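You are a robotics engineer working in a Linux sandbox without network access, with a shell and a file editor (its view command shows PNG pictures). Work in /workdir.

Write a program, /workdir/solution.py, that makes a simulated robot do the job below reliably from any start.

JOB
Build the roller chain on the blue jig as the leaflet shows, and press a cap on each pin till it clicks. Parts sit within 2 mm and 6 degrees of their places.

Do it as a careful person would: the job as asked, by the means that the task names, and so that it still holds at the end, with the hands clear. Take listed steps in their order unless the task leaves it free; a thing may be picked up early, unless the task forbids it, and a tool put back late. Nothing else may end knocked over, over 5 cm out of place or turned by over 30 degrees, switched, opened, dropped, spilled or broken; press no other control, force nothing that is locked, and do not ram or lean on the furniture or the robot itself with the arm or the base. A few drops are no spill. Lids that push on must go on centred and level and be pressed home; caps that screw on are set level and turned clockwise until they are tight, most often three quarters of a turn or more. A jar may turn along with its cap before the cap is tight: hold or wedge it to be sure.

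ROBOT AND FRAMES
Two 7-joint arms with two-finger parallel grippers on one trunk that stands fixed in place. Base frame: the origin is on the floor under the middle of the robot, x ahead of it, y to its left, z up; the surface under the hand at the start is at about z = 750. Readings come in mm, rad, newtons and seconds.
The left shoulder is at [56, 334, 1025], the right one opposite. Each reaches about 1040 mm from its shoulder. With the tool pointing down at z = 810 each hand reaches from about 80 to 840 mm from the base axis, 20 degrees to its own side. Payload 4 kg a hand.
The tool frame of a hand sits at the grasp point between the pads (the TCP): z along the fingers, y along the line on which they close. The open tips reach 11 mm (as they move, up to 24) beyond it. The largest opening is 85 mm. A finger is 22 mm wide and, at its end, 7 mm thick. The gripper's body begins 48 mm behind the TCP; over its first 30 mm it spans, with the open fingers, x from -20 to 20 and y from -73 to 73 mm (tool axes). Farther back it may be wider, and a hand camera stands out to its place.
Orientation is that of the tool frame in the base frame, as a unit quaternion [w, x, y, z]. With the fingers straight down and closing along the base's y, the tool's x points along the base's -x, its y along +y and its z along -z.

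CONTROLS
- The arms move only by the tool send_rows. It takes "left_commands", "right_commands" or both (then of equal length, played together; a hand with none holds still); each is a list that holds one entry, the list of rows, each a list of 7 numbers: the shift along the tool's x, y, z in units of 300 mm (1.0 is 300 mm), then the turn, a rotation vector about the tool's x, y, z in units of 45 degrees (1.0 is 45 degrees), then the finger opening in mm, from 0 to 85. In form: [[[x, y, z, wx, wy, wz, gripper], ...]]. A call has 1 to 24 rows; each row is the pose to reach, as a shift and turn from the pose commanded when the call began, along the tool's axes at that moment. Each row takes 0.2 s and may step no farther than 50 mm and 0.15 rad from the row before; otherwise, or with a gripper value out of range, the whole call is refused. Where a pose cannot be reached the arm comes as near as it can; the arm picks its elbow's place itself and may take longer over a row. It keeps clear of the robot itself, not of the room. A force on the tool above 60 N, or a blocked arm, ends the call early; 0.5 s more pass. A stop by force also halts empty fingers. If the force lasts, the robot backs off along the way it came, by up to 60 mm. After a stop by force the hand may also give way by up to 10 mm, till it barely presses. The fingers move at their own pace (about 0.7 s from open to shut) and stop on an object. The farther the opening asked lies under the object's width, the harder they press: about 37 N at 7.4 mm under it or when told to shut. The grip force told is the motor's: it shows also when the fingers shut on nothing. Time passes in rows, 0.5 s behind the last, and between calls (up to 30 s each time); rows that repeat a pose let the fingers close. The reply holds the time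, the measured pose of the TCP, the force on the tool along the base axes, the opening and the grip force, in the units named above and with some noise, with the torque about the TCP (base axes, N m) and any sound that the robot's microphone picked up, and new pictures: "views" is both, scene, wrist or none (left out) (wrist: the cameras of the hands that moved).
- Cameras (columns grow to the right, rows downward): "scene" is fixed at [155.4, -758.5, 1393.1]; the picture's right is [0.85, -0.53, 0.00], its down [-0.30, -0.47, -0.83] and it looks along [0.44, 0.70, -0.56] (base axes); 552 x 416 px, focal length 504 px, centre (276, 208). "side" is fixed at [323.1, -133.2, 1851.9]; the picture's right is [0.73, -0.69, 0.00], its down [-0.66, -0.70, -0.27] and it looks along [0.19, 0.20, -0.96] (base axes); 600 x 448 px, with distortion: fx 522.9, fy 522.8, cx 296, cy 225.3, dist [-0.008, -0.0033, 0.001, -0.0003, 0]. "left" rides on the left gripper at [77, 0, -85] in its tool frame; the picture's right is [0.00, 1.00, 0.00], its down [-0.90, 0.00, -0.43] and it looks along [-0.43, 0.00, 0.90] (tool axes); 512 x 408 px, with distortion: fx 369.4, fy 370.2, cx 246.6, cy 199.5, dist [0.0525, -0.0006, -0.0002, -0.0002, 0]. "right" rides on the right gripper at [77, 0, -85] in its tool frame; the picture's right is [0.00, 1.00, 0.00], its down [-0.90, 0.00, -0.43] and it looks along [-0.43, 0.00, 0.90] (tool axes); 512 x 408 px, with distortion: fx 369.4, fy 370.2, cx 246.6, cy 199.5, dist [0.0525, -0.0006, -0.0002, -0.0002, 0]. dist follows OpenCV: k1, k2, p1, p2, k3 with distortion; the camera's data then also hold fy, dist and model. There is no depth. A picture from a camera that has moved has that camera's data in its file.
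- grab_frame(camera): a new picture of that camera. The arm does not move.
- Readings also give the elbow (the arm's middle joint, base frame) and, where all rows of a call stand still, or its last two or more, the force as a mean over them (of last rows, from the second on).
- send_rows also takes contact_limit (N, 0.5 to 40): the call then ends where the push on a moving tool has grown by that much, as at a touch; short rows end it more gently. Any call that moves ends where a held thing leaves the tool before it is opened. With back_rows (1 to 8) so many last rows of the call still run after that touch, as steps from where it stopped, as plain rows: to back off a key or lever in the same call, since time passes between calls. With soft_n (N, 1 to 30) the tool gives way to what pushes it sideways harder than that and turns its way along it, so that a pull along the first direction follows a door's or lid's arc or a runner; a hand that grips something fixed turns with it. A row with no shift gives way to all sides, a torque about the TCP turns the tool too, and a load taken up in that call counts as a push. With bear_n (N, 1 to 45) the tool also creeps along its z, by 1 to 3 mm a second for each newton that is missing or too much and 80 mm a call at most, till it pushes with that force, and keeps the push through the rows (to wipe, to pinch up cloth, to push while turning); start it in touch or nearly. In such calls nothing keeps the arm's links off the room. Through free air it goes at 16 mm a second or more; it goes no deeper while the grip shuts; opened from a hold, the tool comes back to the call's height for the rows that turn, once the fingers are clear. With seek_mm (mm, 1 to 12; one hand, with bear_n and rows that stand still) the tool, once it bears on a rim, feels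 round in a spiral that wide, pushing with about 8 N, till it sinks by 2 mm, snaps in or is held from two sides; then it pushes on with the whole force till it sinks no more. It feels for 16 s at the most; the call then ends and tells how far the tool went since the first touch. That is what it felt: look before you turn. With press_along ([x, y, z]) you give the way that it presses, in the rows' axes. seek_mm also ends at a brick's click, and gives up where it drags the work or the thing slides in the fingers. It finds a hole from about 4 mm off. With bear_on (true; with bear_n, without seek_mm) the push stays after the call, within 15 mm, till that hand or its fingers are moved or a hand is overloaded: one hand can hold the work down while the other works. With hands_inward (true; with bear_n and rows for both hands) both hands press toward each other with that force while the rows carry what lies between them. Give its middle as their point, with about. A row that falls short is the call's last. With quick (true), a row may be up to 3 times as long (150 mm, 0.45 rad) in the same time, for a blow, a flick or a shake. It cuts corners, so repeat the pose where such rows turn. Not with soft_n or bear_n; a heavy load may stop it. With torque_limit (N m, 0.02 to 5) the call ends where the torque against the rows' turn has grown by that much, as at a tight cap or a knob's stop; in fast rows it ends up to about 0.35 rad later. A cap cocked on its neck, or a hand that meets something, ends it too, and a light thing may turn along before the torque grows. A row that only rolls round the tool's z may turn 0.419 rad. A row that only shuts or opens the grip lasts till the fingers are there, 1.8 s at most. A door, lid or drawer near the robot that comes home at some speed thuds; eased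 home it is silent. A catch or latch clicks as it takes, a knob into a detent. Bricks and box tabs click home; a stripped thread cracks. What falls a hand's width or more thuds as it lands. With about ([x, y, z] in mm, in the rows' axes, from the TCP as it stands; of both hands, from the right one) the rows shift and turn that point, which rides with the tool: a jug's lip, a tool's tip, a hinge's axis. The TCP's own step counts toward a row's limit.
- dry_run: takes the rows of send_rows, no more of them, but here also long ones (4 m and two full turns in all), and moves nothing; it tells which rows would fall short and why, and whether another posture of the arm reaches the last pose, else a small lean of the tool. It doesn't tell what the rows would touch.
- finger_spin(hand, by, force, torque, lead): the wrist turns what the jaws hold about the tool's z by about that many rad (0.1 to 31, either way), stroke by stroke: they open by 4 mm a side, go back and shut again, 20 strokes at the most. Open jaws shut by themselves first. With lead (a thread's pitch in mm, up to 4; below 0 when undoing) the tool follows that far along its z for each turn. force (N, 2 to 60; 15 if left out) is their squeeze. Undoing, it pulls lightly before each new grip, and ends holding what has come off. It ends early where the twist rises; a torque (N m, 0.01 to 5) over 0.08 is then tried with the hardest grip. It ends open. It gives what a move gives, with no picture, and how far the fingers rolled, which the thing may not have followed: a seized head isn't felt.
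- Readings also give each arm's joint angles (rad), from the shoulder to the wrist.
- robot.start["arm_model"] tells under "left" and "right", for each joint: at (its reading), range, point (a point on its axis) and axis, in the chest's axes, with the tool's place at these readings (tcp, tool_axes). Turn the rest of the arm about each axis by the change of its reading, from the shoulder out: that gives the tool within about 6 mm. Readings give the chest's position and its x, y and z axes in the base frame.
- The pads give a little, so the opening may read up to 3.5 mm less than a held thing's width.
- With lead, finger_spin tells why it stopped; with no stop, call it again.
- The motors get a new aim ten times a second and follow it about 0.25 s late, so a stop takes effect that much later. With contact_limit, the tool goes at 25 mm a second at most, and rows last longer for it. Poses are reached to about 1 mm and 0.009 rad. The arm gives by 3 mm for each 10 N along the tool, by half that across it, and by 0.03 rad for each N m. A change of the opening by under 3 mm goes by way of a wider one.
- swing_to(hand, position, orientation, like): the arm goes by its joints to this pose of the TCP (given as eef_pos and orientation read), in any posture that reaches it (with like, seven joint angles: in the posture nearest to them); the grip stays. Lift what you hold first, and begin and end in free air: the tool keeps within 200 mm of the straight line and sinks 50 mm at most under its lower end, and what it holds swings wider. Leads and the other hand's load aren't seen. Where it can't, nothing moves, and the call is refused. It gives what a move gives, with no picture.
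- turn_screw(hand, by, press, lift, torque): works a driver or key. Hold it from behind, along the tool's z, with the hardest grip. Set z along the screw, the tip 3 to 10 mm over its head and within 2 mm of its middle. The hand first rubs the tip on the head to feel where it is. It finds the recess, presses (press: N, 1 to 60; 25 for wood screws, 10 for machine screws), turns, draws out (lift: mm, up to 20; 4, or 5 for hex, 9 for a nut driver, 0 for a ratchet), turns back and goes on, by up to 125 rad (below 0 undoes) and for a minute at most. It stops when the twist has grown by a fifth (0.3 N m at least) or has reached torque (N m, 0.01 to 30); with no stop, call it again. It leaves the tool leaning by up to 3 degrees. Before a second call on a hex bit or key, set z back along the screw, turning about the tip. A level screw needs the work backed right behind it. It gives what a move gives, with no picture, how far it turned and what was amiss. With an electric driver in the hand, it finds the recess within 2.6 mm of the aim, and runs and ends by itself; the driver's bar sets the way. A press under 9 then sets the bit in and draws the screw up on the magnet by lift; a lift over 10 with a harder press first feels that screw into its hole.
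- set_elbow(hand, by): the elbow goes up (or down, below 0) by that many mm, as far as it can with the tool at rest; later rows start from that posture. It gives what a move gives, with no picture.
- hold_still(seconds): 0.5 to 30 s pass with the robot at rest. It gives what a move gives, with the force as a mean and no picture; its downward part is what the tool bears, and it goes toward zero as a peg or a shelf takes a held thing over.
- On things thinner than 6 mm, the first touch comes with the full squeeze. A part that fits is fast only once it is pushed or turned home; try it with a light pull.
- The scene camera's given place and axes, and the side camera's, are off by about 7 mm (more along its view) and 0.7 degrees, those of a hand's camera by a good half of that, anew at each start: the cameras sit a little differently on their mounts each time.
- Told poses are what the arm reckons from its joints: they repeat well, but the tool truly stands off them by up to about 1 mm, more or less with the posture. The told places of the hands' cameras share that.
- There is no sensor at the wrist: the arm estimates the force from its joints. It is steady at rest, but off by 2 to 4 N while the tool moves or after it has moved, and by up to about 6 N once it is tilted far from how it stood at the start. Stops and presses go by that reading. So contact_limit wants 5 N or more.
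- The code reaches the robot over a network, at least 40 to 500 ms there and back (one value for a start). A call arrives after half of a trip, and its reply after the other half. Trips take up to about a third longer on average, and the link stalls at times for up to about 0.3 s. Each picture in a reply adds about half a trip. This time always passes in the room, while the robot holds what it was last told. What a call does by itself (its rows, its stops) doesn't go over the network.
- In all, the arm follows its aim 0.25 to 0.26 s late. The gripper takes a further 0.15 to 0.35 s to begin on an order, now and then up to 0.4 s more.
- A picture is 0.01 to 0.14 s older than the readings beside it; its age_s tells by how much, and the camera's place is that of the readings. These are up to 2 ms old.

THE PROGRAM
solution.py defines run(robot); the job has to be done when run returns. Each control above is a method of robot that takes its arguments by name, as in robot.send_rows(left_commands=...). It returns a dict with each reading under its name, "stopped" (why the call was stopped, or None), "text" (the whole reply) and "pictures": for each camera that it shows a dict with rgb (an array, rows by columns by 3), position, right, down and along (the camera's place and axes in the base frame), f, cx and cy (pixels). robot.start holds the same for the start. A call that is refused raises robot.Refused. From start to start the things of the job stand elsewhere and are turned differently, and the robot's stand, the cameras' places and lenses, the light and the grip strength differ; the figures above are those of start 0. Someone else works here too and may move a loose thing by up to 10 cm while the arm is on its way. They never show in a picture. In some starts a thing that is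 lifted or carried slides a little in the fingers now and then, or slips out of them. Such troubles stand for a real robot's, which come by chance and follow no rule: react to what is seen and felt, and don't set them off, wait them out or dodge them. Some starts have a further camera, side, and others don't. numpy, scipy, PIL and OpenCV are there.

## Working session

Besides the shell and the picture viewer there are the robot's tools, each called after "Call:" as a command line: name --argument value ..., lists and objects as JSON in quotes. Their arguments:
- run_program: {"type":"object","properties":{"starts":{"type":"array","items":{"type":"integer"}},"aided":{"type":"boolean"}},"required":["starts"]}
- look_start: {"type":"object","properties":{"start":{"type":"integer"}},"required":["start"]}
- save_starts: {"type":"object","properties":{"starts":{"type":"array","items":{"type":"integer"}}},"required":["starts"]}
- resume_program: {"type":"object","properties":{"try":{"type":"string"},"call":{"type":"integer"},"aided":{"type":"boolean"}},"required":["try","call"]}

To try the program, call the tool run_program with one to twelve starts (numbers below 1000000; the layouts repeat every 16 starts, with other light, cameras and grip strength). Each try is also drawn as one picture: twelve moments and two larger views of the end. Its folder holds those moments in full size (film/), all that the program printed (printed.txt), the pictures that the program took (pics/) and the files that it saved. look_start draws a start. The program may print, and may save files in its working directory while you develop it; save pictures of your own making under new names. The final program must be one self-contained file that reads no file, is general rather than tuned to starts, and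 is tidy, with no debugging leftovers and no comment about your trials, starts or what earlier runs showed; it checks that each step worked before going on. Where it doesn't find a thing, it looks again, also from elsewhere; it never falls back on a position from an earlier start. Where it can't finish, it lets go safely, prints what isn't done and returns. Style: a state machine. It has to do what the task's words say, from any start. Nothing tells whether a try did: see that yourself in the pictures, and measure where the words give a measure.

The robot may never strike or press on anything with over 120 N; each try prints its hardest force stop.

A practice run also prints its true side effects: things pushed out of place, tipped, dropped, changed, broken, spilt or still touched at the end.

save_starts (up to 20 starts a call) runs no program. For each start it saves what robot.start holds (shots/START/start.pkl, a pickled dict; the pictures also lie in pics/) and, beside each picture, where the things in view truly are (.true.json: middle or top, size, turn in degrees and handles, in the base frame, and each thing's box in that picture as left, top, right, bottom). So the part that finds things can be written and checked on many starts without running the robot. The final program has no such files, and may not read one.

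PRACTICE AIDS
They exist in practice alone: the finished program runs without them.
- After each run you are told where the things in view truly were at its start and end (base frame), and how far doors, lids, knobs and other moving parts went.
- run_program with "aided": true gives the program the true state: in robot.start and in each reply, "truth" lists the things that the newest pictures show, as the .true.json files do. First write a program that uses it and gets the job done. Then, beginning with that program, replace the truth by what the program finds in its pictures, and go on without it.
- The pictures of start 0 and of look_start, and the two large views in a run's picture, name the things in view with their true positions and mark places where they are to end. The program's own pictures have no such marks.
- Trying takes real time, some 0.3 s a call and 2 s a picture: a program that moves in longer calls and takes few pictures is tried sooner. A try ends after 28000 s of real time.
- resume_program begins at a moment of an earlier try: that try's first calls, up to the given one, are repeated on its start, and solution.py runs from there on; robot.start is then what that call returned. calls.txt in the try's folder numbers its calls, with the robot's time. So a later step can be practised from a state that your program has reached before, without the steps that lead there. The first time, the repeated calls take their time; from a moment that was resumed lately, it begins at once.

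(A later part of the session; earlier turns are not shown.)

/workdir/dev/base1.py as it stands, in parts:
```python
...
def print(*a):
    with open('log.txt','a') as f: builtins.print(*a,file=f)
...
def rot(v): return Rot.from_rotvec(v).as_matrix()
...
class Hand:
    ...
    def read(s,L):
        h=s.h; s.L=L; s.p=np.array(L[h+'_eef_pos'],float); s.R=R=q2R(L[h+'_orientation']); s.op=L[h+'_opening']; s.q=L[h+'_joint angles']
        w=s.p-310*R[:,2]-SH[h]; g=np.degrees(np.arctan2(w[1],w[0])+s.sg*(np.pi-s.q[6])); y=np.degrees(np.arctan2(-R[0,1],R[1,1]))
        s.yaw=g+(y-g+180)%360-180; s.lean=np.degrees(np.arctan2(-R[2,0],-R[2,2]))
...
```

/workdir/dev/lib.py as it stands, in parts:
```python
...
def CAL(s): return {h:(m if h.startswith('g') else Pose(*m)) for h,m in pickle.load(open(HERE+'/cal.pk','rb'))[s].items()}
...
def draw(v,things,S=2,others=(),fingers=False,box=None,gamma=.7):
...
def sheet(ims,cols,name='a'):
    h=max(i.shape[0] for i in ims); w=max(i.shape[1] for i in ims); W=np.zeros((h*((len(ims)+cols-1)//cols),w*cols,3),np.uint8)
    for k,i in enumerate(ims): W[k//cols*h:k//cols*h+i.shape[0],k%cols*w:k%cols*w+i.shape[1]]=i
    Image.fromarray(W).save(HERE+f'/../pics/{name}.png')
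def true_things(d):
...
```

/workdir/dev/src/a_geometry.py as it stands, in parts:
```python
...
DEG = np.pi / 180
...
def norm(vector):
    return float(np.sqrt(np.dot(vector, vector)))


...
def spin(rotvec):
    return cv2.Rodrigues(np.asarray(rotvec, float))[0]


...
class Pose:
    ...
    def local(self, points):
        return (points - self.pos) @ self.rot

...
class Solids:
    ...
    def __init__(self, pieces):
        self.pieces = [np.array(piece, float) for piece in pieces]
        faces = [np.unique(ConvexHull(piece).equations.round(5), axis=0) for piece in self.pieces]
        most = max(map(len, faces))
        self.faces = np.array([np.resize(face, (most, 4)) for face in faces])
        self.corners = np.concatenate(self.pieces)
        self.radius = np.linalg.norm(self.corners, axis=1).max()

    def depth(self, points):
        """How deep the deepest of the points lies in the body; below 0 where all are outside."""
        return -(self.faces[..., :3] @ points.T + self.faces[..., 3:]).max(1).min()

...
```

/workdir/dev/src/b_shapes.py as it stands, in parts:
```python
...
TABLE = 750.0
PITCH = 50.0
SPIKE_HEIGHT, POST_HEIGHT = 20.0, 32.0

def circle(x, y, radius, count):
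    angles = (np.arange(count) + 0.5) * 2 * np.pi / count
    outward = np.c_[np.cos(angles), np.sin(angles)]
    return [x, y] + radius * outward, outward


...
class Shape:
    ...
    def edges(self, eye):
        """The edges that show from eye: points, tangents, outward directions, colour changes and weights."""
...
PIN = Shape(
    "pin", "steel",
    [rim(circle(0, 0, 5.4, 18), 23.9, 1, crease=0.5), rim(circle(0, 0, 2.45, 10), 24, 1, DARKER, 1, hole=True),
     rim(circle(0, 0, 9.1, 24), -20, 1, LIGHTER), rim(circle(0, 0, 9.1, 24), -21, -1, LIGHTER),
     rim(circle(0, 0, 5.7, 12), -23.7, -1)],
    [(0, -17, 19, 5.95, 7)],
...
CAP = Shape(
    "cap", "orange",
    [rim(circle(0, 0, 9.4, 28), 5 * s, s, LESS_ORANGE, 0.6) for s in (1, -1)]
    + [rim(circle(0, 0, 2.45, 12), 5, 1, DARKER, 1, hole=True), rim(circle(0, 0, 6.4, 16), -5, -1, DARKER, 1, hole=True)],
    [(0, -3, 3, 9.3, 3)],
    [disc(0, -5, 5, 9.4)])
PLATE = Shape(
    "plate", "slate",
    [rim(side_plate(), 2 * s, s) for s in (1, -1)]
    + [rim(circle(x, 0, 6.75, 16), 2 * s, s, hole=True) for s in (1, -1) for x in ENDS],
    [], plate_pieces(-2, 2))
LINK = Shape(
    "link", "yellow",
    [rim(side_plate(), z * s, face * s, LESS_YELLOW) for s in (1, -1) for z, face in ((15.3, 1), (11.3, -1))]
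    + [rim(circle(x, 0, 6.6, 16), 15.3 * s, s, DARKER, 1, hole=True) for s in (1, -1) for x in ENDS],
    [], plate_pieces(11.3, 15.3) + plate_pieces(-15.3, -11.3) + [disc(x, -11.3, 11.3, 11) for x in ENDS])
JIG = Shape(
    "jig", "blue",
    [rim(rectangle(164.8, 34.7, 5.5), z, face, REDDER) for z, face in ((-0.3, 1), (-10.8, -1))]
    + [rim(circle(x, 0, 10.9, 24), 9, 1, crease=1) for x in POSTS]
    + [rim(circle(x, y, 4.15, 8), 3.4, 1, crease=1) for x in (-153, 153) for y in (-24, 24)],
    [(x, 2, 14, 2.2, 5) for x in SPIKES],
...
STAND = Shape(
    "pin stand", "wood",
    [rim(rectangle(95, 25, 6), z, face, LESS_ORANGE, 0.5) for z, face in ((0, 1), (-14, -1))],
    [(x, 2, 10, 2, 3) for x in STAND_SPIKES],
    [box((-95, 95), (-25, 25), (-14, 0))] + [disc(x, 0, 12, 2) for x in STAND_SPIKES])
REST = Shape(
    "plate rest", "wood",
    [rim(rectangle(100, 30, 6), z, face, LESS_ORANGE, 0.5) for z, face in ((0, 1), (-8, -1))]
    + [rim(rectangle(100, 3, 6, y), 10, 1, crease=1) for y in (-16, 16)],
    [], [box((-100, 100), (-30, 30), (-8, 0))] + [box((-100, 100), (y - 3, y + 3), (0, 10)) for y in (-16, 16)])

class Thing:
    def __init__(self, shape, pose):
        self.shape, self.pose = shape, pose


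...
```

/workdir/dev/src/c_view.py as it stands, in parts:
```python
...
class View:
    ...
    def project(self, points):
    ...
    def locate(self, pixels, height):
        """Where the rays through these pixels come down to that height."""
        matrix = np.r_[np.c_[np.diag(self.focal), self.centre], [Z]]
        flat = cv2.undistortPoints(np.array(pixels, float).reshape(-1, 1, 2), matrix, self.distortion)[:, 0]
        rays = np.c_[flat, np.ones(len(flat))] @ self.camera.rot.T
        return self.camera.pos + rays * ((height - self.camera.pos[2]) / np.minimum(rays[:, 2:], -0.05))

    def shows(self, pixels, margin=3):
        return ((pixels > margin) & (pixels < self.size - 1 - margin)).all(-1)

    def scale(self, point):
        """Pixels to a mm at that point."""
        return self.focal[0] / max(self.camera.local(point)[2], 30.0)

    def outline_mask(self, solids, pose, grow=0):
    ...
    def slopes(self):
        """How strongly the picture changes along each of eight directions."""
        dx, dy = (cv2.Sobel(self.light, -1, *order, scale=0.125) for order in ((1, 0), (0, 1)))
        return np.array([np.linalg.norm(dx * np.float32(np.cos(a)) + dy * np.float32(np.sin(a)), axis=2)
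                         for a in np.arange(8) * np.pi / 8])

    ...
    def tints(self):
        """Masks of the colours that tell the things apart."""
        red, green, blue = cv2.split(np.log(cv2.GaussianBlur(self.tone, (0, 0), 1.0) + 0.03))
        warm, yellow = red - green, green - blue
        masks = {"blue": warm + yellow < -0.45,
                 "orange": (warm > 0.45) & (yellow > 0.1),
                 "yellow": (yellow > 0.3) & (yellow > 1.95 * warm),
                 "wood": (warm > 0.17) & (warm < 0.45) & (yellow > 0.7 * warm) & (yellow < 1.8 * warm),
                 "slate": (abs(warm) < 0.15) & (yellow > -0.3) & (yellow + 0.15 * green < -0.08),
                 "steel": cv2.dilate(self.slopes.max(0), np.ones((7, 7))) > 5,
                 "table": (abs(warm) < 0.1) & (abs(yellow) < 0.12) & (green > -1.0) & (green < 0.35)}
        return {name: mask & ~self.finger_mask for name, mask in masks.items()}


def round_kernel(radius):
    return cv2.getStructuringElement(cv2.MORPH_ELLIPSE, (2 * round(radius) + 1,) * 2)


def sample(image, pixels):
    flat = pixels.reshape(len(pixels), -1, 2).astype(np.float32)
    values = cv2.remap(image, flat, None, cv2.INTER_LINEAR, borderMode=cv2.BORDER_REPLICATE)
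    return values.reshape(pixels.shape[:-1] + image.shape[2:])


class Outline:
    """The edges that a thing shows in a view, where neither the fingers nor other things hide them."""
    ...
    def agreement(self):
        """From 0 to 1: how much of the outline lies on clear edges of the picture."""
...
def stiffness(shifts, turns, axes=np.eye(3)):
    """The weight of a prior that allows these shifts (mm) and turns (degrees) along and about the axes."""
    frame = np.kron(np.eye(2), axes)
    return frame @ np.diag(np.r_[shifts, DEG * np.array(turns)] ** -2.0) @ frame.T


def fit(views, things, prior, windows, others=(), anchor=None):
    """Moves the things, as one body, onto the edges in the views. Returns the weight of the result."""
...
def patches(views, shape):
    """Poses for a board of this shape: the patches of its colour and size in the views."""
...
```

View /workdir/pics/a.png

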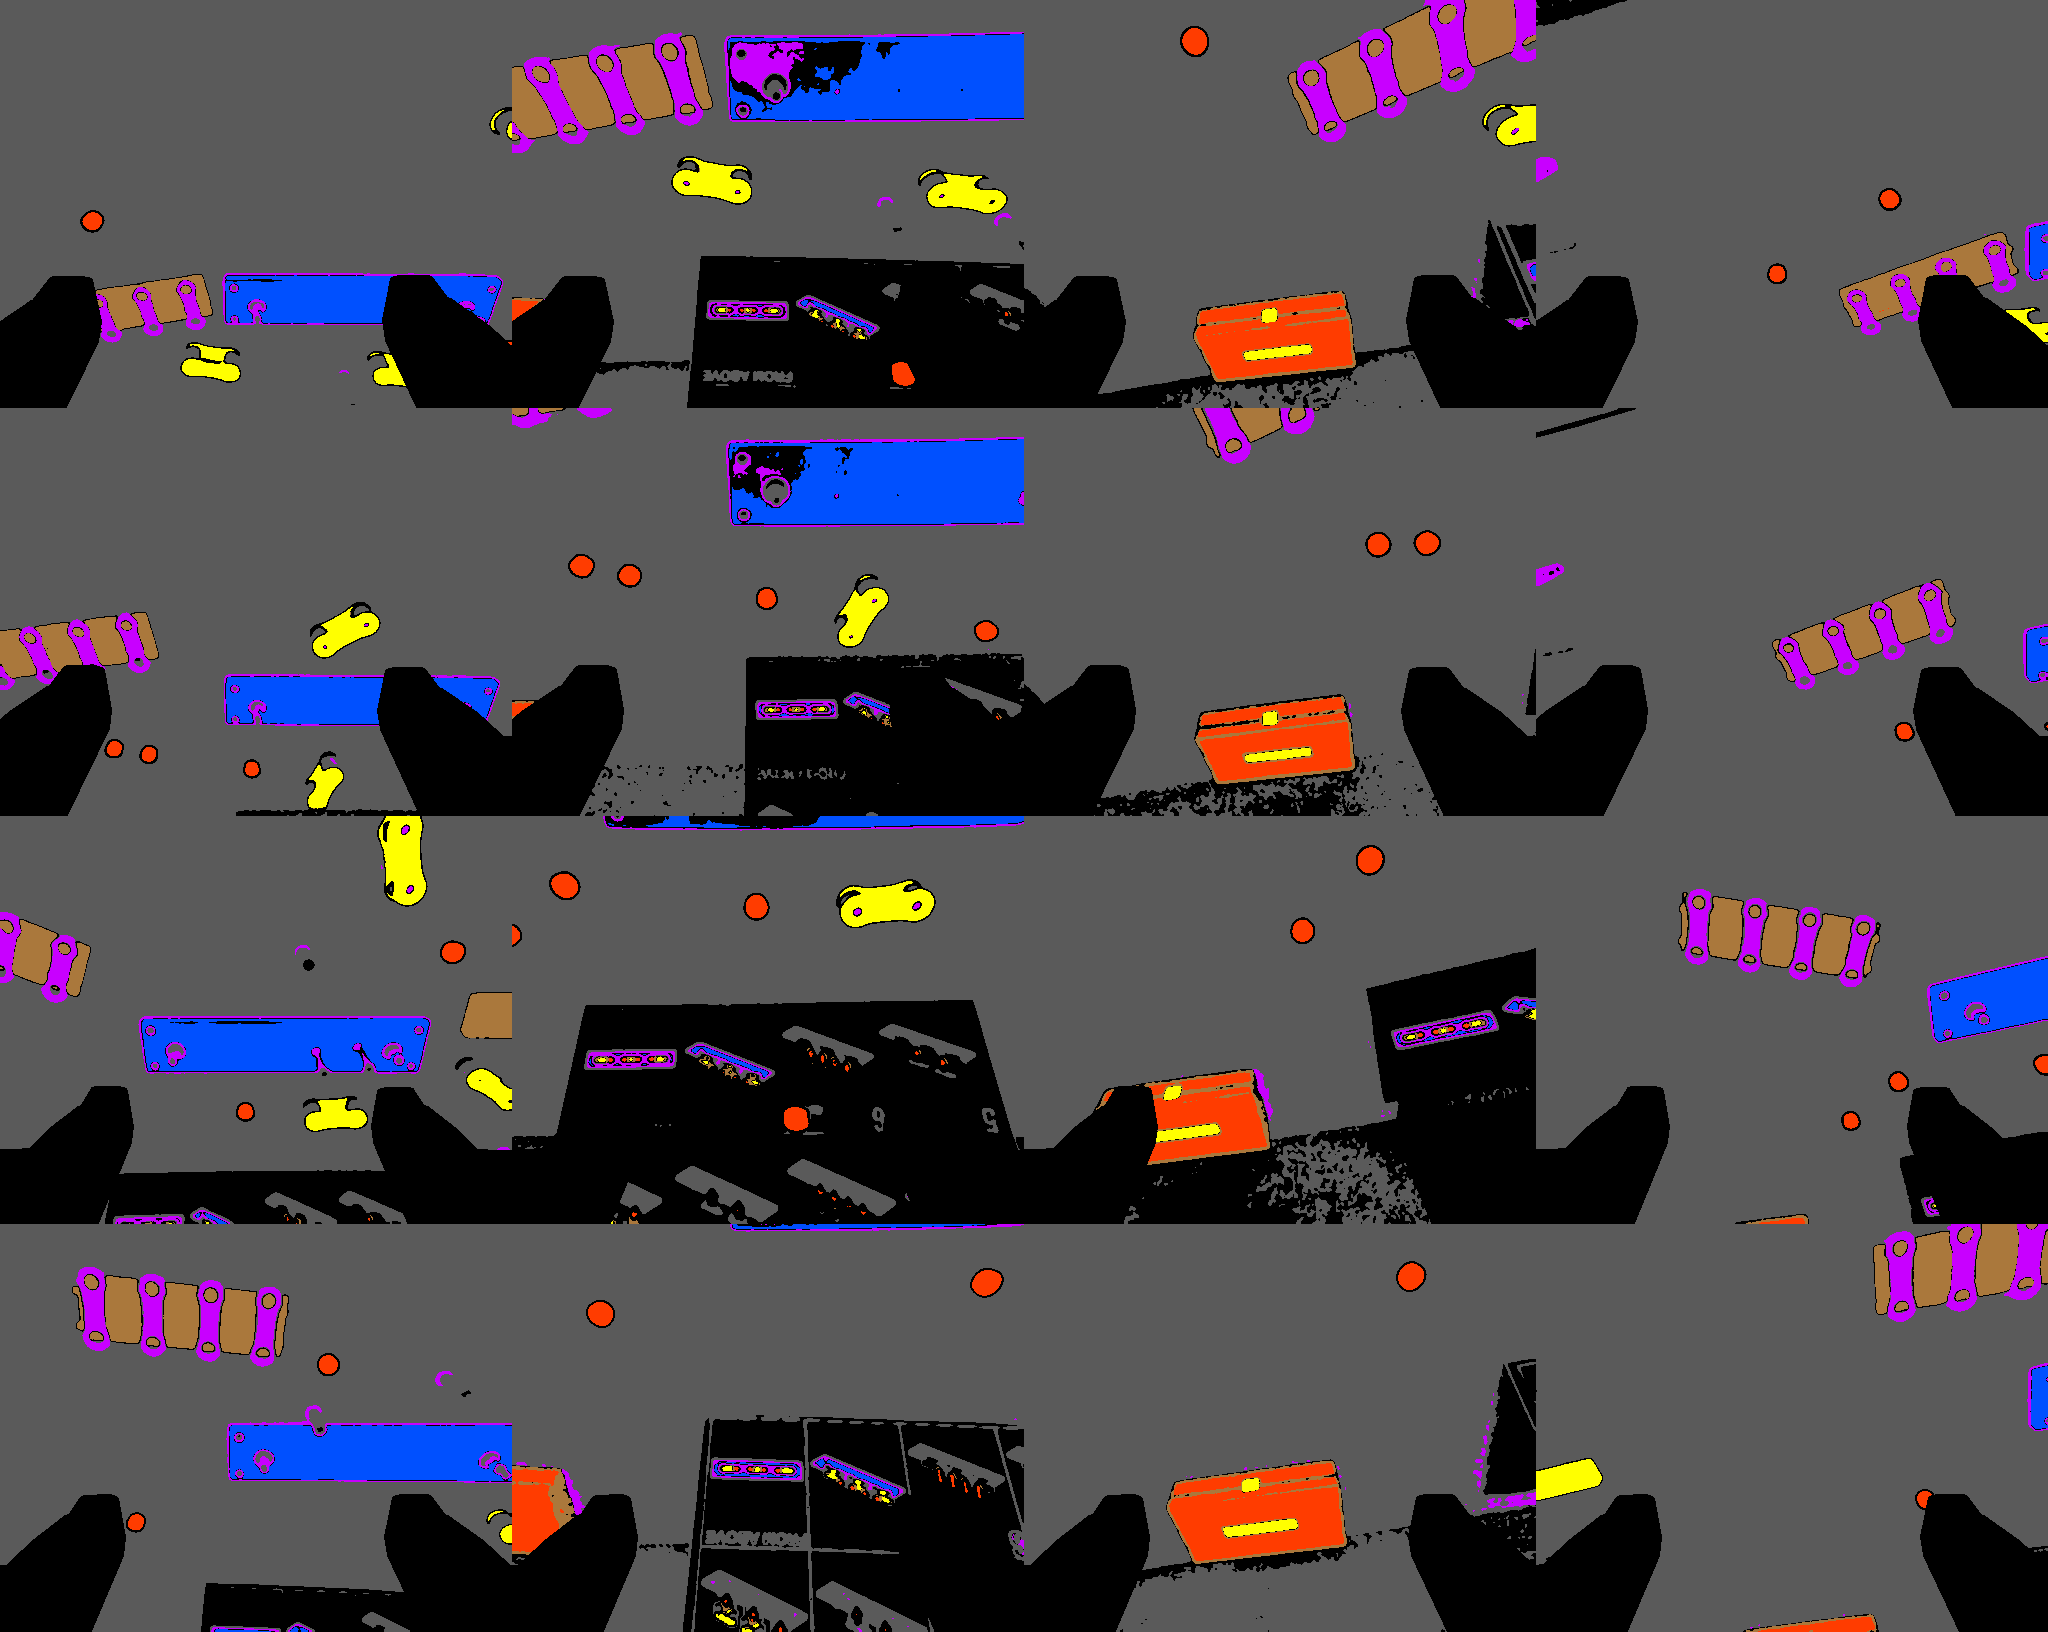

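```bash
cd /workdir/dev; sed -i 's/"blue": warm + yellow < -0.45/"blue": warm + yellow < -0.32/' src/c_view.py
cat > src/d_scene.py <<'E'
# ---------------------------------------------------------------- finding the loose parts

def resting(tilt, height, yaws=(0,)):
    """Ways to lie on a surface at height 0: tilted about the part's own x by so many degrees, at these yaws."""
    return [Pose(height * Z, spin(yaw * DEG * Z) @ spin(tilt * DEG * X)) for yaw in yaws]


HALF_TURN, FULL_TURN = np.arange(0, 180, 6), np.arange(0, 360, 10)
RESTS = {LINK: [resting(0, 15.3, HALF_TURN), resting(90, 12.9, HALF_TURN)],
         CAP: [resting(0, 5), resting(180, 5), resting(90, 9.4, FULL_TURN[::2])],
         PLATE: [resting(0, 2, HALF_TURN)],
         PIN: [resting(0, 24), resting(180, 24), resting(94, 7.6, FULL_TURN)]}
TINT_REACH = {LINK: 12, CAP: 3, PLATE: 2, PIN: 5}
TINT_SHARE = {LINK: 0.12, CAP: 0.5, PLATE: 0.35, PIN: 0.3}
SURE, LIKELY = 0.56, 0.44


def matches(view, shape, rests, seeds, supports):
    """Scored poses, centred on seed pixels, in which the shape's outline falls on edges of the view."""
    tolerance = round_kernel(1.3 * view.scale(view.locate(view.centre, TABLE)[0]))
    strength = np.maximum(view.slopes - 1.5 * np.roll(view.slopes, 4, axis=0) - 0.7, 0)
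    votes = np.array([np.where(view.finger_mask, 0.4, cv2.dilate(layer / (layer + 2), tolerance)) for layer in strength])
    votes = np.pad(votes, ((0, 0), (1, 1), (1, 1)), constant_values=0.4)
    seeds = 2 * np.argwhere(seeds[::2, ::2])[:, ::-1]
    tiles = seeds // 48 @ [1, 100]
    for tile in np.unique(tiles):
        pixels = seeds[tiles == tile]
        middle = pixels.mean(0)
        for level, poses in product(supports(view, pixels), rests):
            scored = []
            for rest in poses:
                pose = Pose(view.locate(middle, level + rest.pos[2])[0], rest.rot)
                points, tangents, _, _, weights = shape.edges(pose.local(view.camera.pos))
                outline = view.project(pose(points))
                along = view.project(pose(points + 0.2 * tangents)) - outline
                layers = (np.round(np.arctan2(along[:, 1], along[:, 0]) * 8 / np.pi).astype(int) + 4) % 8
                spots = np.clip(pixels[:, None] + np.round(outline - middle).astype(int) + 1, 0, view.size + 1)
                scores = votes[layers, spots[..., 1], spots[..., 0]] @ weights / (weights.sum() + 1e-9)
                scored.append((scores.max(), pixels[scores > scores.max() - 0.005].mean(0), pose))
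            score, pixel, pose = max(scored, key=lambda entry: entry[0])
            yield score, Pose(view.locate(pixel, pose.pos[2])[0], pose.rot)


def credit(thing, views, others):
    """How well the views bear the thing out, from 0 to 1, or None where none shows enough of it."""
    marks, weights = [], []
    for view in views:
        outline = Outline(view, thing, others)
        if outline.share > 0.55:
            inside = view.outline_mask(thing.shape.solids, thing.pose) & ~view.finger_mask
            tinted = view.tints[thing.shape.tint][inside].sum() / (inside.sum() + 1)
            marks.append(outline.agreement() * min(1.0, tinted / TINT_SHARE[thing.shape]))
            weights.append((outline.share * view.scale(thing.pose.pos)) ** 2)
    return np.average(marks, weights=weights) if marks else None


def refined(thing, views, others, windows=(5, 3, 2, 2)):
    """A copy of a loose part, fitted to the views: as it rests, or tilted where that fits clearly better."""
    views = [view for view in views if view.shows(view.project(thing.pose.pos), -20)]
    level = Thing(thing.shape, thing.pose)
    fit(views, [level], stiffness([4, 4, 0.4], [0.3, 0.3, 5]), windows, others)
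    level.credit = credit(level, views, others)
    if level.credit is None or not 0.25 < level.credit < 0.65:
        return level
    tilted = Thing(thing.shape, level.pose)
    fit(views, [tilted], stiffness([4, 4, 4], [8, 8, 5]), (6, 5, 4, 3, 2, 2), others)
    tilted.credit = credit(tilted, views, others)
    return tilted if (tilted.credit or 0) > level.credit + 0.08 else level


def overlap(thing, other):
    """Whether the two would stand in each other."""
    if norm(thing.pose.pos - other.pose.pos) > thing.shape.solids.radius + other.shape.solids.radius:
        return False
    return any(b.shape.solids.depth(b.pose.local(a.pose(a.shape.solids.cores))) > 0.5
               for a, b in ((thing, other), (other, thing)))


class Relief:
    """How high things stand over each square mm of the table."""
    CORNER, CELLS = np.array([0, -900]), (1200, 1800)

    def __init__(self, heights):
        self.heights = heights

    @classmethod
    def cells(cls, points):
        spots = np.clip(points[..., :2] - cls.CORNER, 0, np.subtract(cls.CELLS, 1)).round().astype(np.int32)
        return spots[..., 0], spots[..., 1]

    def at(self, points):
        return self.heights[self.cells(points)]

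    def with_things(self, things):
        drawn = np.zeros_like(self.heights)
        pieces = [thing.pose(piece) for thing in things for piece in thing.shape.solids.pieces]
        for corners in sorted(pieces, key=lambda corners: corners[:, 2].max()):
            cv2.fillConvexPoly(drawn, cv2.convexHull(np.stack(self.cells(corners)[::-1], -1)), corners[:, 2].max())
        return Relief(np.maximum(self.heights, drawn))

    def widened(self, margin):
        return Relief(cv2.dilate(self.heights, round_kernel(margin)))


def surroundings(views, fixtures):
    """The relief of the leaflet and the clutter: what no view shows to be table rises as a steep slope."""
    rows, columns = np.mgrid[:Relief.CELLS[0]:3, :Relief.CELLS[1]:3]
    spots = np.stack([rows + Relief.CORNER[0] + 1, columns + Relief.CORNER[1] + 1, 0 * rows + TABLE], -1)
    free = spots[..., 0] < 300
    for view in views:
        smooth = view.tints["table"] & (cv2.GaussianBlur(view.slopes.max(0), (0, 0), 1) < 2.5)
        _, labels, sizes, _ = cv2.connectedComponentsWithStats(smooth.astype(np.uint8), connectivity=4)
        table = smooth & (sizes[labels, cv2.CC_STAT_AREA] > 5000)
        table = cv2.dilate(table.astype(np.uint8), round_kernel(2))
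        pixels = view.project(spots)
        free |= view.shows(pixels) & (sample(table, pixels) > 0)
    bare = Relief(np.full(Relief.CELLS, TABLE, np.float32))
    free |= bare.with_things(fixtures).widened(20).at(spots) > TABLE
    bulky = cv2.morphologyEx((~free).astype(np.uint8), cv2.MORPH_OPEN, round_kernel(12))
    inward = 3 * cv2.distanceTransform(bulky, cv2.DIST_L2, 5)
    return Relief(cv2.resize(TABLE + np.minimum(2.4 * inward, 290), Relief.CELLS[::-1]))


class Scene:
    """All that is known to be on the table."""

    def __init__(self, jig, views):
        self.jig, self.boards, self.loose, self.built = jig, [], [], {}
        for pose in patches(views, REST):
            boards = [Thing(shape, Pose([*pose.pos[:2], TABLE + top], pose.rot)) for shape, top in ((STAND, 14), (REST, 8))]
            for board in boards:
                fit(views, [board], stiffness([5, 5, 0.3], [0.1, 0.1, 2]), (6, 5, 4, 3, 2))
            self.boards.append(max(boards, key=lambda board: sum(Outline(view, board).agreement() for view in views)))
        self.around = surroundings(views, [jig, *self.boards])

    def things(self, without=None):
        return [thing for thing in (self.jig, *self.boards, *self.built.values(), *self.loose) if thing is not without]

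    def supports(self, view, pixels):
        """The heights of the surfaces that a part seen at these pixels may lie on."""
        levels = set()
        for height in (5, 25, 40):
            spots = view.locate(pixels, TABLE + height)
            under = np.full(len(spots), TABLE)
            for board in (self.jig, *self.boards):
                over = (abs(board.pose.local(spots)[:, :2]) < board.shape.solids.corners[:, :2].max(0)).all(1)
                under[over] = board.pose.pos[2]
                if board.shape is REST and over.any():
                    levels.add(board.pose.pos[2] + RAIL_HEIGHT)
            levels.update(under.round())
        return levels

    def update(self, views):
        """Fits the known parts again, forgets those that have gone, and adds those that are new."""
        for thing in list(self.loose):
            again = refined(thing, views, self.things(thing))
            if again.credit is not None and again.credit < LIKELY:
                self.loose.remove(thing)
            elif again.credit is not None:
                thing.pose, thing.credit = again.pose, again.credit
        for shape in RESTS:
            self.discover(views, shape, RESTS[shape])

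    def discover(self, views, shape, rests):
        guesses = []
        for view in views:
            seeds = view.tints[shape.tint].copy()
            for thing in (*self.built.values(), *self.loose):
                seeds &= ~view.outline_mask(thing.shape.solids, thing.pose, 3)
            if shape is not PIN:
                seeds = cv2.morphologyEx(seeds.astype(np.uint8), cv2.MORPH_OPEN, round_kernel(2)) > 0
            reach = TINT_REACH[shape] * view.scale(view.locate(view.centre, TABLE)[0])
            seeds = (cv2.distanceTransform((~seeds).astype(np.uint8), cv2.DIST_L2, 3) < reach) & ~view.finger_mask
            if seeds.any():
                seeds[seeds] = self.around.at(view.locate(np.argwhere(seeds)[:, ::-1], TABLE + 30)) < TABLE + 15
                guesses += [(score, Thing(shape, pose), view)
                            for score, pose in matches(view, shape, rests, seeds, self.supports) if score > 0.5]
        found, known = [], self.things()
        for _, guess, view in sorted(guesses, key=lambda entry: -entry[0]):
            rivals = [other for other in found if overlap(guess, other)]
            if len(rivals) < 6 and all((rival.credit or 0) < 0.68 for rival in rivals) and len(found) < 40:
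                if not any(overlap(guess, other) for other in known):
                    found.append(refined(guess, views, known))
        for thing in sorted(found, key=lambda thing: -(thing.credit or 0)):
            if (thing.credit or 0) > LIKELY and not any(overlap(thing, other) for other in self.things()):
                self.loose.append(thing)


E
python3 - <<'E'
p='src/a_geometry.py'; s=open(p).read()
s=s.replace("        self.radius = np.lin","""        self.cores = np.concatenate([piece.mean(0) + share * (piece - piece.mean(0))
                                     for piece in self.pieces for share in (0.15, 0.5)])
        self.radius = np.lin""")
open(p,'w').write(s)
p='src/b_shapes.py'; s=open(p).read()
s=s.replace("SPIKE_HEIGHT, POST_HEIGHT = 20.0, 32.0","SPIKE_HEIGHT, POST_HEIGHT, RAIL_HEIGHT = 20.0, 32.0, 10.0").replace("y), 10, 1, crease","y), RAIL_HEIGHT, 1, crease").replace("y + 3), (0, 10))","y + 3), (0, RAIL_HEIGHT))")
s=s.replace("self.shape, self.pose = shape, pose","self.shape, self.pose, self.credit = shape, pose, None")
open(p,'w').write(s)
E
cat > t10.py <<'E'
from lib import *
from multiprocessing import Pool
def one(s):
    V=views(s,'*survey'); t0=time.time()
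    sc=Scene(Thing(JIG,CAL(s)['jig']),V); t1=time.time(); sc.update(V)
    T={(t.shape.name,tuple(t.pose.pos)):t for v in V for t in true_things(v.d)}; T=list(T.values())
    out=f"{s} t {t1-t0:.1f} {time.time()-t1:.1f} "+str([(b.shape.name[:5],b.pose.pos[:2].round(1).tolist(),round(max(Outline(v,b).agreement() for v in V),2)) for b in sc.boards])+'\n'
    by={}
    for t in sc.loose:
        m=[u for u in T if u.shape is t.shape and norm(u.pose.pos-t.pose.pos)<8]
        if m: T.remove(m[0]); by.setdefault(t.shape.name,[]).append(f"{t.credit:.2f}/{norm(m[0].pose.pos-t.pose.pos):.0f}"+(f"T{np.degrees(np.arccos(t.pose.rot[2,2])):.0f}" if t.pose.rot[2,2]<.999 else ''))
        else: out+=f"   FALSE {t.shape.name} {t.pose.pos.round()} {t.credit:.2f} tilt {np.degrees(np.arccos(t.pose.rot[2,2])):.0f}\n"
    for u in T: out+=f"   MISS {u.shape.name} {u.pose.pos}\n"
    h=sc.around.with_things(sc.things()).heights[::-4,::-4]
    return out+'   '+' '.join(k+' '+' '.join(v) for k,v in by.items()),cv2.applyColorMap(np.clip(np.sqrt(h-750)*15,0,255).astype(np.uint8),cv2.COLORMAP_TURBO)[...,::-1]
if __name__=='__main__':
    cv2.setNumThreads(1)
    R=Pool(2).map(one,list(map(int,sys.argv[1:])) or [s for s in range(16) if s!=10],1)
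    for o,_ in R: print(o)
    sheet([i for _,i in R],4)
E
OMP_NUM_THREADS=1 OPENBLAS_NUM_THREADS=1 python3 t10.py
```

```text
0 t 1.0 23.0 [('pin s', [600.3, 310.0], 0.68), ('plate', [650.5, -274.6], 0.58)]
   FALSE cap [ 943. -377.  759.] 0.48 tilt 90
   FALSE cap [ 922. -567.  759.] 0.45 tilt 90
   link 0.61/1 0.54/1 0.54/1 cap 0.82/1 0.79/1 0.75/1 0.60/1 plate 0.71/1 0.65/1 0.60/1 0.58/1 pin 0.64/1 0.63/1 0.58/1 0.55/1
1 t 1.0 21.7 [('pin s', [599.5, 209.6], 0.72), ('plate', [634.6, -390.1], 0.42)]
   MISS pin [ 716. -124.  757.]
   link 0.63/1 0.58/1 0.58/2 cap 0.75/1 0.72/1 0.67/1 0.66/1 plate 0.59/0 0.59/1 0.57/1 0.55/1 pin 0.61/0 0.57/1 0.57/1
2 t 0.8 19.6 [('pin s', [502.2, 221.3], 0.66), ('plate', [585.1, -344.4], 0.5)]
   link 0.67/0 0.64/0 0.62/0 cap 0.80/1 0.75/1 0.73/1 0.70/1 plate 0.67/0 0.64/1 0.58/1 0.57/1 pin 0.75/1 0.73/0 0.70/1 0.67/1
3 t 0.9 20.9 [('pin s', [549.7, 210.4], 0.7), ('plate', [672.0, -362.4], 0.47)]
   link 0.69/1 0.67/0 0.59/1 cap 0.75/1 0.75/0 0.73/1 0.64/1 plate 0.68/0 0.67/0 0.65/1 0.55/0 pin 0.60/1 0.59/1 0.56/0 0.45/0
4 t 0.9 17.2 [('plate', [467.9, -374.1], 0.47), ('pin s', [499.2, 259.7], 0.68)]
   FALSE cap [ 825. -616.  759.] 0.46 tilt 90
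   link 0.63/0 0.61/1 0.60/1 cap 0.78/0 0.77/0 0.72/0 0.71/1 plate 0.71/1 0.67/1 0.67/1 0.66/1 pin 0.64/0 0.56/1 0.53/1 0.51/1
5 t 0.9 18.8 [('plate', [561.0, -337.3], 0.4), ('pin s', [599.1, 309.9], 0.66)]
   link 0.60/1 0.60/2 0.56/1 cap 0.75/1 0.75/1 0.64/1 0.61/1 plate 0.61/1 0.60/1 0.60/1 0.58/1 pin 0.68/0 0.64/1 0.61/0 0.56/1
6 t 0.9 17.5 [('plate', [450.7, -258.6], 0.48), ('pin s', [548.7, 259.5], 0.7)]
   FALSE cap [ 874. -617.  759.] 0.47 tilt 90
   link 0.55/1 0.55/2 0.53/1 cap 0.78/1 0.77/1 0.74/1 0.64/1 plate 0.67/1 0.67/0 0.61/1 0.57/1 pin 0.57/1 0.53/0 0.51/1 0.48/2
7 t 0.9 19.8 [('plate', [566.7, -294.1], 0.48), ('pin s', [599.9, 260.0], 0.63)]
   FALSE cap [ 926. -617.  759.] 0.46 tilt 90
   link 0.67/1 0.64/1 0.58/1 cap 0.81/1 0.79/1 0.77/1 0.77/1 plate 0.72/0 0.66/1 0.64/1 0.63/1 pin 0.79/0 0.72/0 0.66/1 0.65/0
8 t 0.8 19.3 [('pin s', [600.3, 260.9], 0.7), ('plate', [619.7, -321.6], 0.45)]
   link 0.67/1 0.66/2 0.50/5T4 cap 0.78/2 0.76/1 0.76/1 0.65/2 plate 0.69/1 0.67/1T3 0.61/1 0.56/1 pin 0.72/2 0.66/0 0.58/1 0.55/2
9 t 0.8 18.0 [('plate', [559.9, -450.5], 0.46), ('pin s', [549.1, 160.4], 0.7)]
   link 0.65/0 0.60/1 0.60/1 cap 0.84/0 0.84/1 0.82/1 0.73/0 plate 0.73/1 0.71/0 0.70/0 0.64/1 pin 0.70/1 0.64/1 0.61/1 0.60/1
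11 t 0.8 18.2 [('pin s', [598.5, 210.0], 0.74), ('plate', [670.9, -394.9], 0.46)]
   link 0.68/2 0.66/1 0.57/1 cap 0.80/1 0.73/1 0.71/1 0.70/1 plate 0.74/0 0.70/0 0.68/0 0.62/1 pin 0.77/1 0.64/2 0.62/1 0.60/1
12 t 0.8 17.6 [('plate', [410.4, -400.3], 0.47), ('pin s', [499.9, 210.2], 0.63)]
   link 0.70/1 0.55/1 0.52/1 cap 0.71/1 0.67/1 0.65/1 0.57/2 plate 0.57/0 0.57/1 0.54/1 0.50/1 pin 0.63/0 0.55/1 0.52/1 0.52/1
13 t 0.9 19.1 [('plate', [551.0, -359.3], 0.44), ('pin s', [550.6, 260.2], 0.64)]
   MISS cap [ 405. -337.  755.]
   link 0.63/1 0.58/0 0.50/1 cap 0.79/1 0.74/1 0.73/0 plate 0.68/1 0.68/0 0.67/1 0.67/0 pin 0.76/1 0.65/1 0.59/0 0.58/1
14 t 0.8 17.6 [('plate', [387.6, -196.2], 0.67), ('pin s', [501.9, 310.0], 0.62)]
   FALSE cap [ 823. -567.  759.] 0.44 tilt 90
   link 0.51/2 0.48/2 0.45/2 cap 0.83/1 0.74/2 0.74/1 0.60/1 plate 0.61/1 0.60/1 0.57/1 0.56/0 pin 0.70/1 0.67/1 0.56/1 0.51/2
15 t 0.8 17.7 [('pin s', [550.1, 309.7], 0.74), ('plate', [576.5, -315.5], 0.51)]
   link 0.72/1 0.67/1 0.67/0 cap 0.77/1 0.71/1 0.69/1 0.66/1 plate 0.66/1 0.65/1 0.64/1 0.61/1 pin 0.75/1 0.71/1 0.70/1 0.56/1
```

View /workdir/pics/a.png

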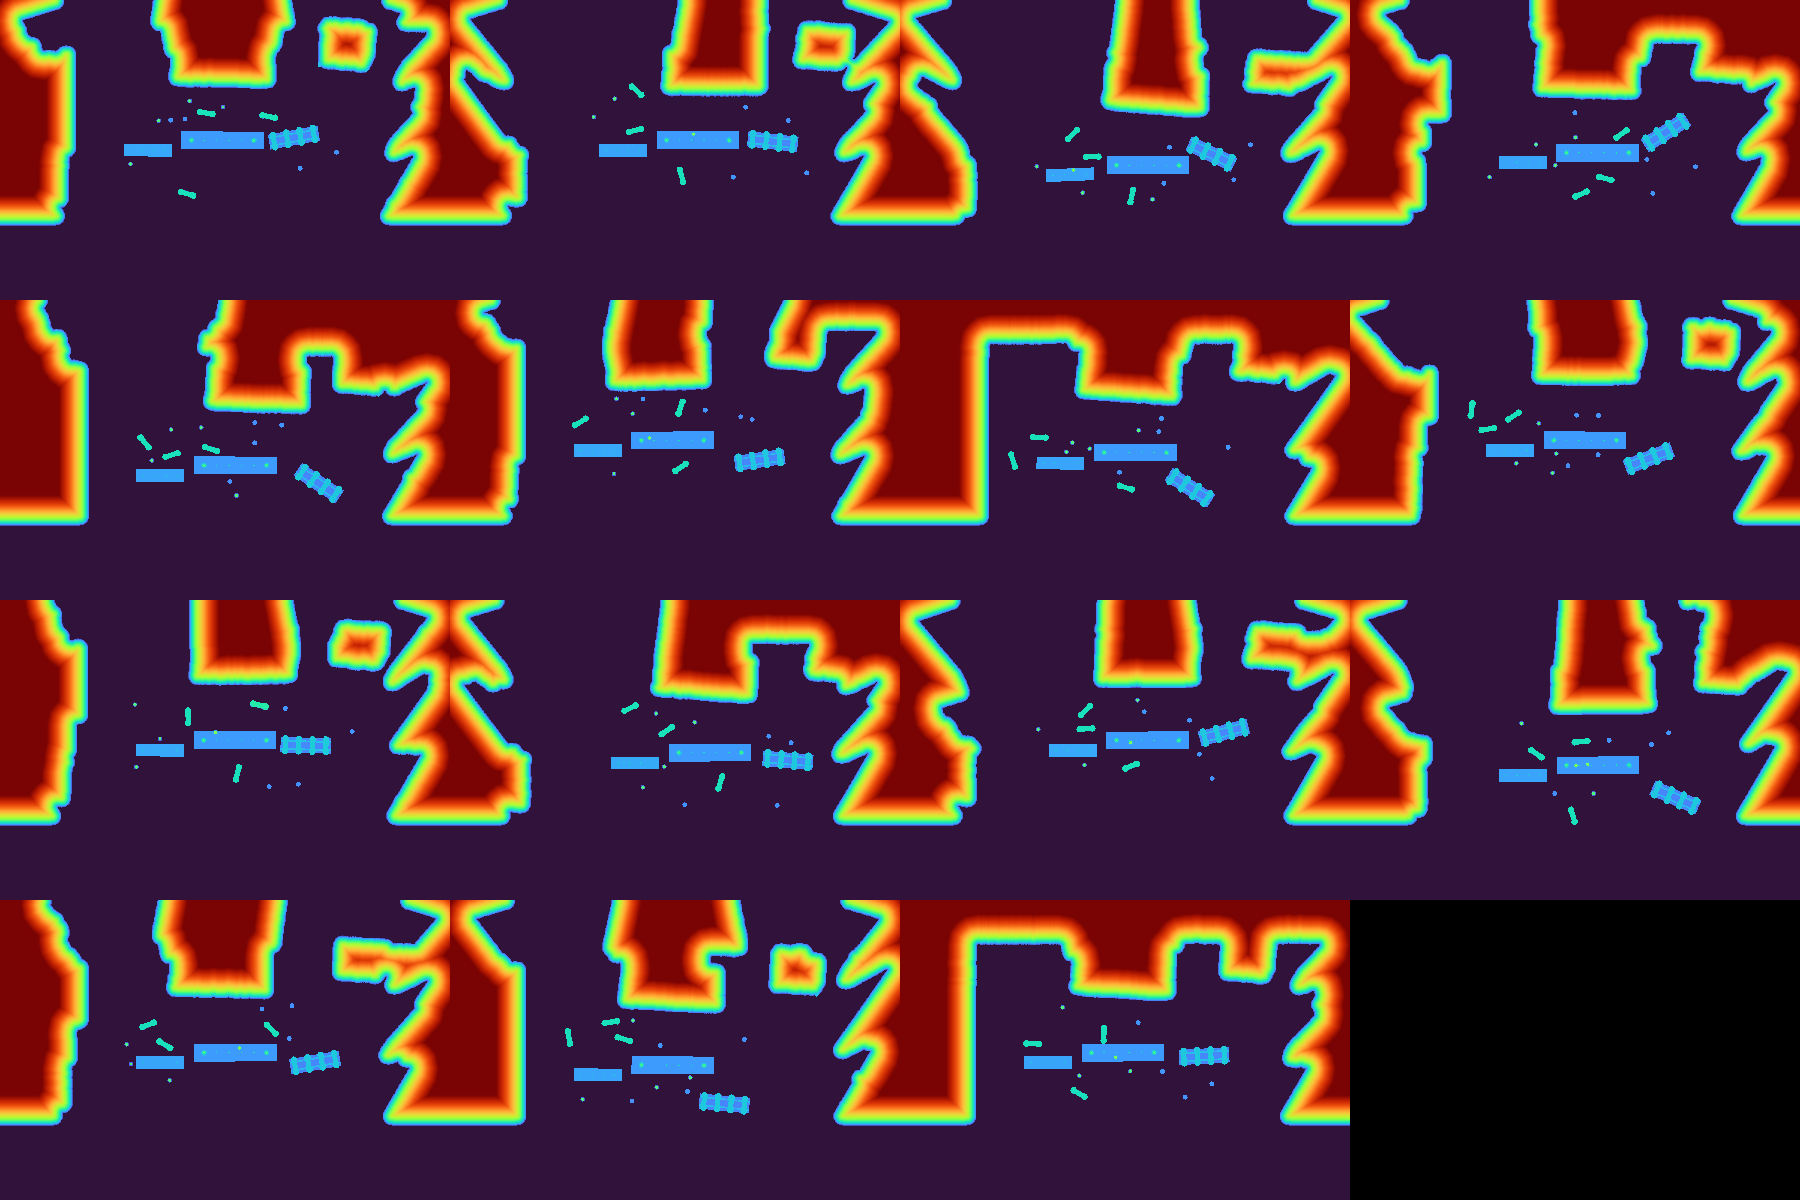

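```bash
cd /workdir/dev; cat > t11.py <<'E'
from lib import *
ims=[]
V=views(1,'*survey')
t=Thing(PIN,Pose([716,-124,757.6],spin(np.pi/2*Z)@spin(94*DEG*X)))
for y in(80,90,100):
  r=refined(Thing(PIN,Pose(t.pose.pos,spin(y*DEG*Z)@spin(94*DEG*X))),V,[]); print(r.credit,r.pose.pos,r.pose.rot[:,2])
for v in V:
    o=Outline(v,r)
    if o.share>.5:
        ims.append(draw(v,[r],S=5,box=200)); print(o.agreement())
        seeds=np.zeros(v.rgb.shape[:2],np.uint8); cv2.circle(seeds,tuple(v.project(r.pose.pos).astype(int)),8,1,-1)
        print([(round(a,2),p.pos.round(),p.rot[:,2].round(1)) for a,p in matches(v,PIN,RESTS[PIN][2:],seeds>0,lambda *a:[750])])
V=views(13,'*survey'); t=Thing(CAP,Pose([405,-337,755]))
for v in V:
    o=Outline(v,t)
    if o.share>.2: ims.append(draw(v,[t],S=5,box=200)); print(o.share,o.agreement(),[u.pose.pos for u in true_things(v.d) if u.shape is CAP])
V=views(14,'*survey'); T={(t.shape.name,tuple(t.pose.pos)):t for v in V for t in true_things(v.d) if t.shape is LINK}
for t in T.values():
    r=refined(t,V,[])
    for v in V:
        o=Outline(v,r)
        if o.share>.55: ims.append(draw(v,[r],S=4,box=200)); print(o.agreement())
sheet(ims[:10],5)
E
python3 t11.py
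```

```text
0.40560635772482173 [ 713.63 -126.72  757.69] [ 0.99 -0.02 -0.11]
0.4122175795916257 [ 714.18 -123.44  757.57] [ 0.99  0.1  -0.07]
0.42068026245233764 [ 714.06 -123.43  757.63] [ 0.99  0.11 -0.07]
0.4900483850007003
[(np.float64(0.31), array([ 701., -120.,  758.]), array([ 0.9,  0.3, -0.1])), (np.float64(0.66), array([ 712., -125.,  758.]), array([ 1. , -0. , -0.1]))]
0.3829035947731535
[(np.float64(0.66), array([ 715., -123.,  758.]), array([ 1. ,  0.2, -0.1]))]
0.9999999999814128 0.7154796854341248 [array([ 765., -148.,  755.]), array([ 405., -337.,  755.]), array([ 778., -267.,  755.]), array([ 647., -257.,  755.])]
0.9999999999814128 0.6989507720073203 [array([ 765., -148.,  755.]), array([ 405., -337.,  755.]), array([ 778., -267.,  755.]), array([ 647., -257.,  755.])]
0.5267128326188053
0.5309542418820301
0.4588436702912779
0.33952529515649393
0.5721003976470771
0.4265696973290405
0.3864008755693755
0.5644099148318842
0.3893948911381929
```

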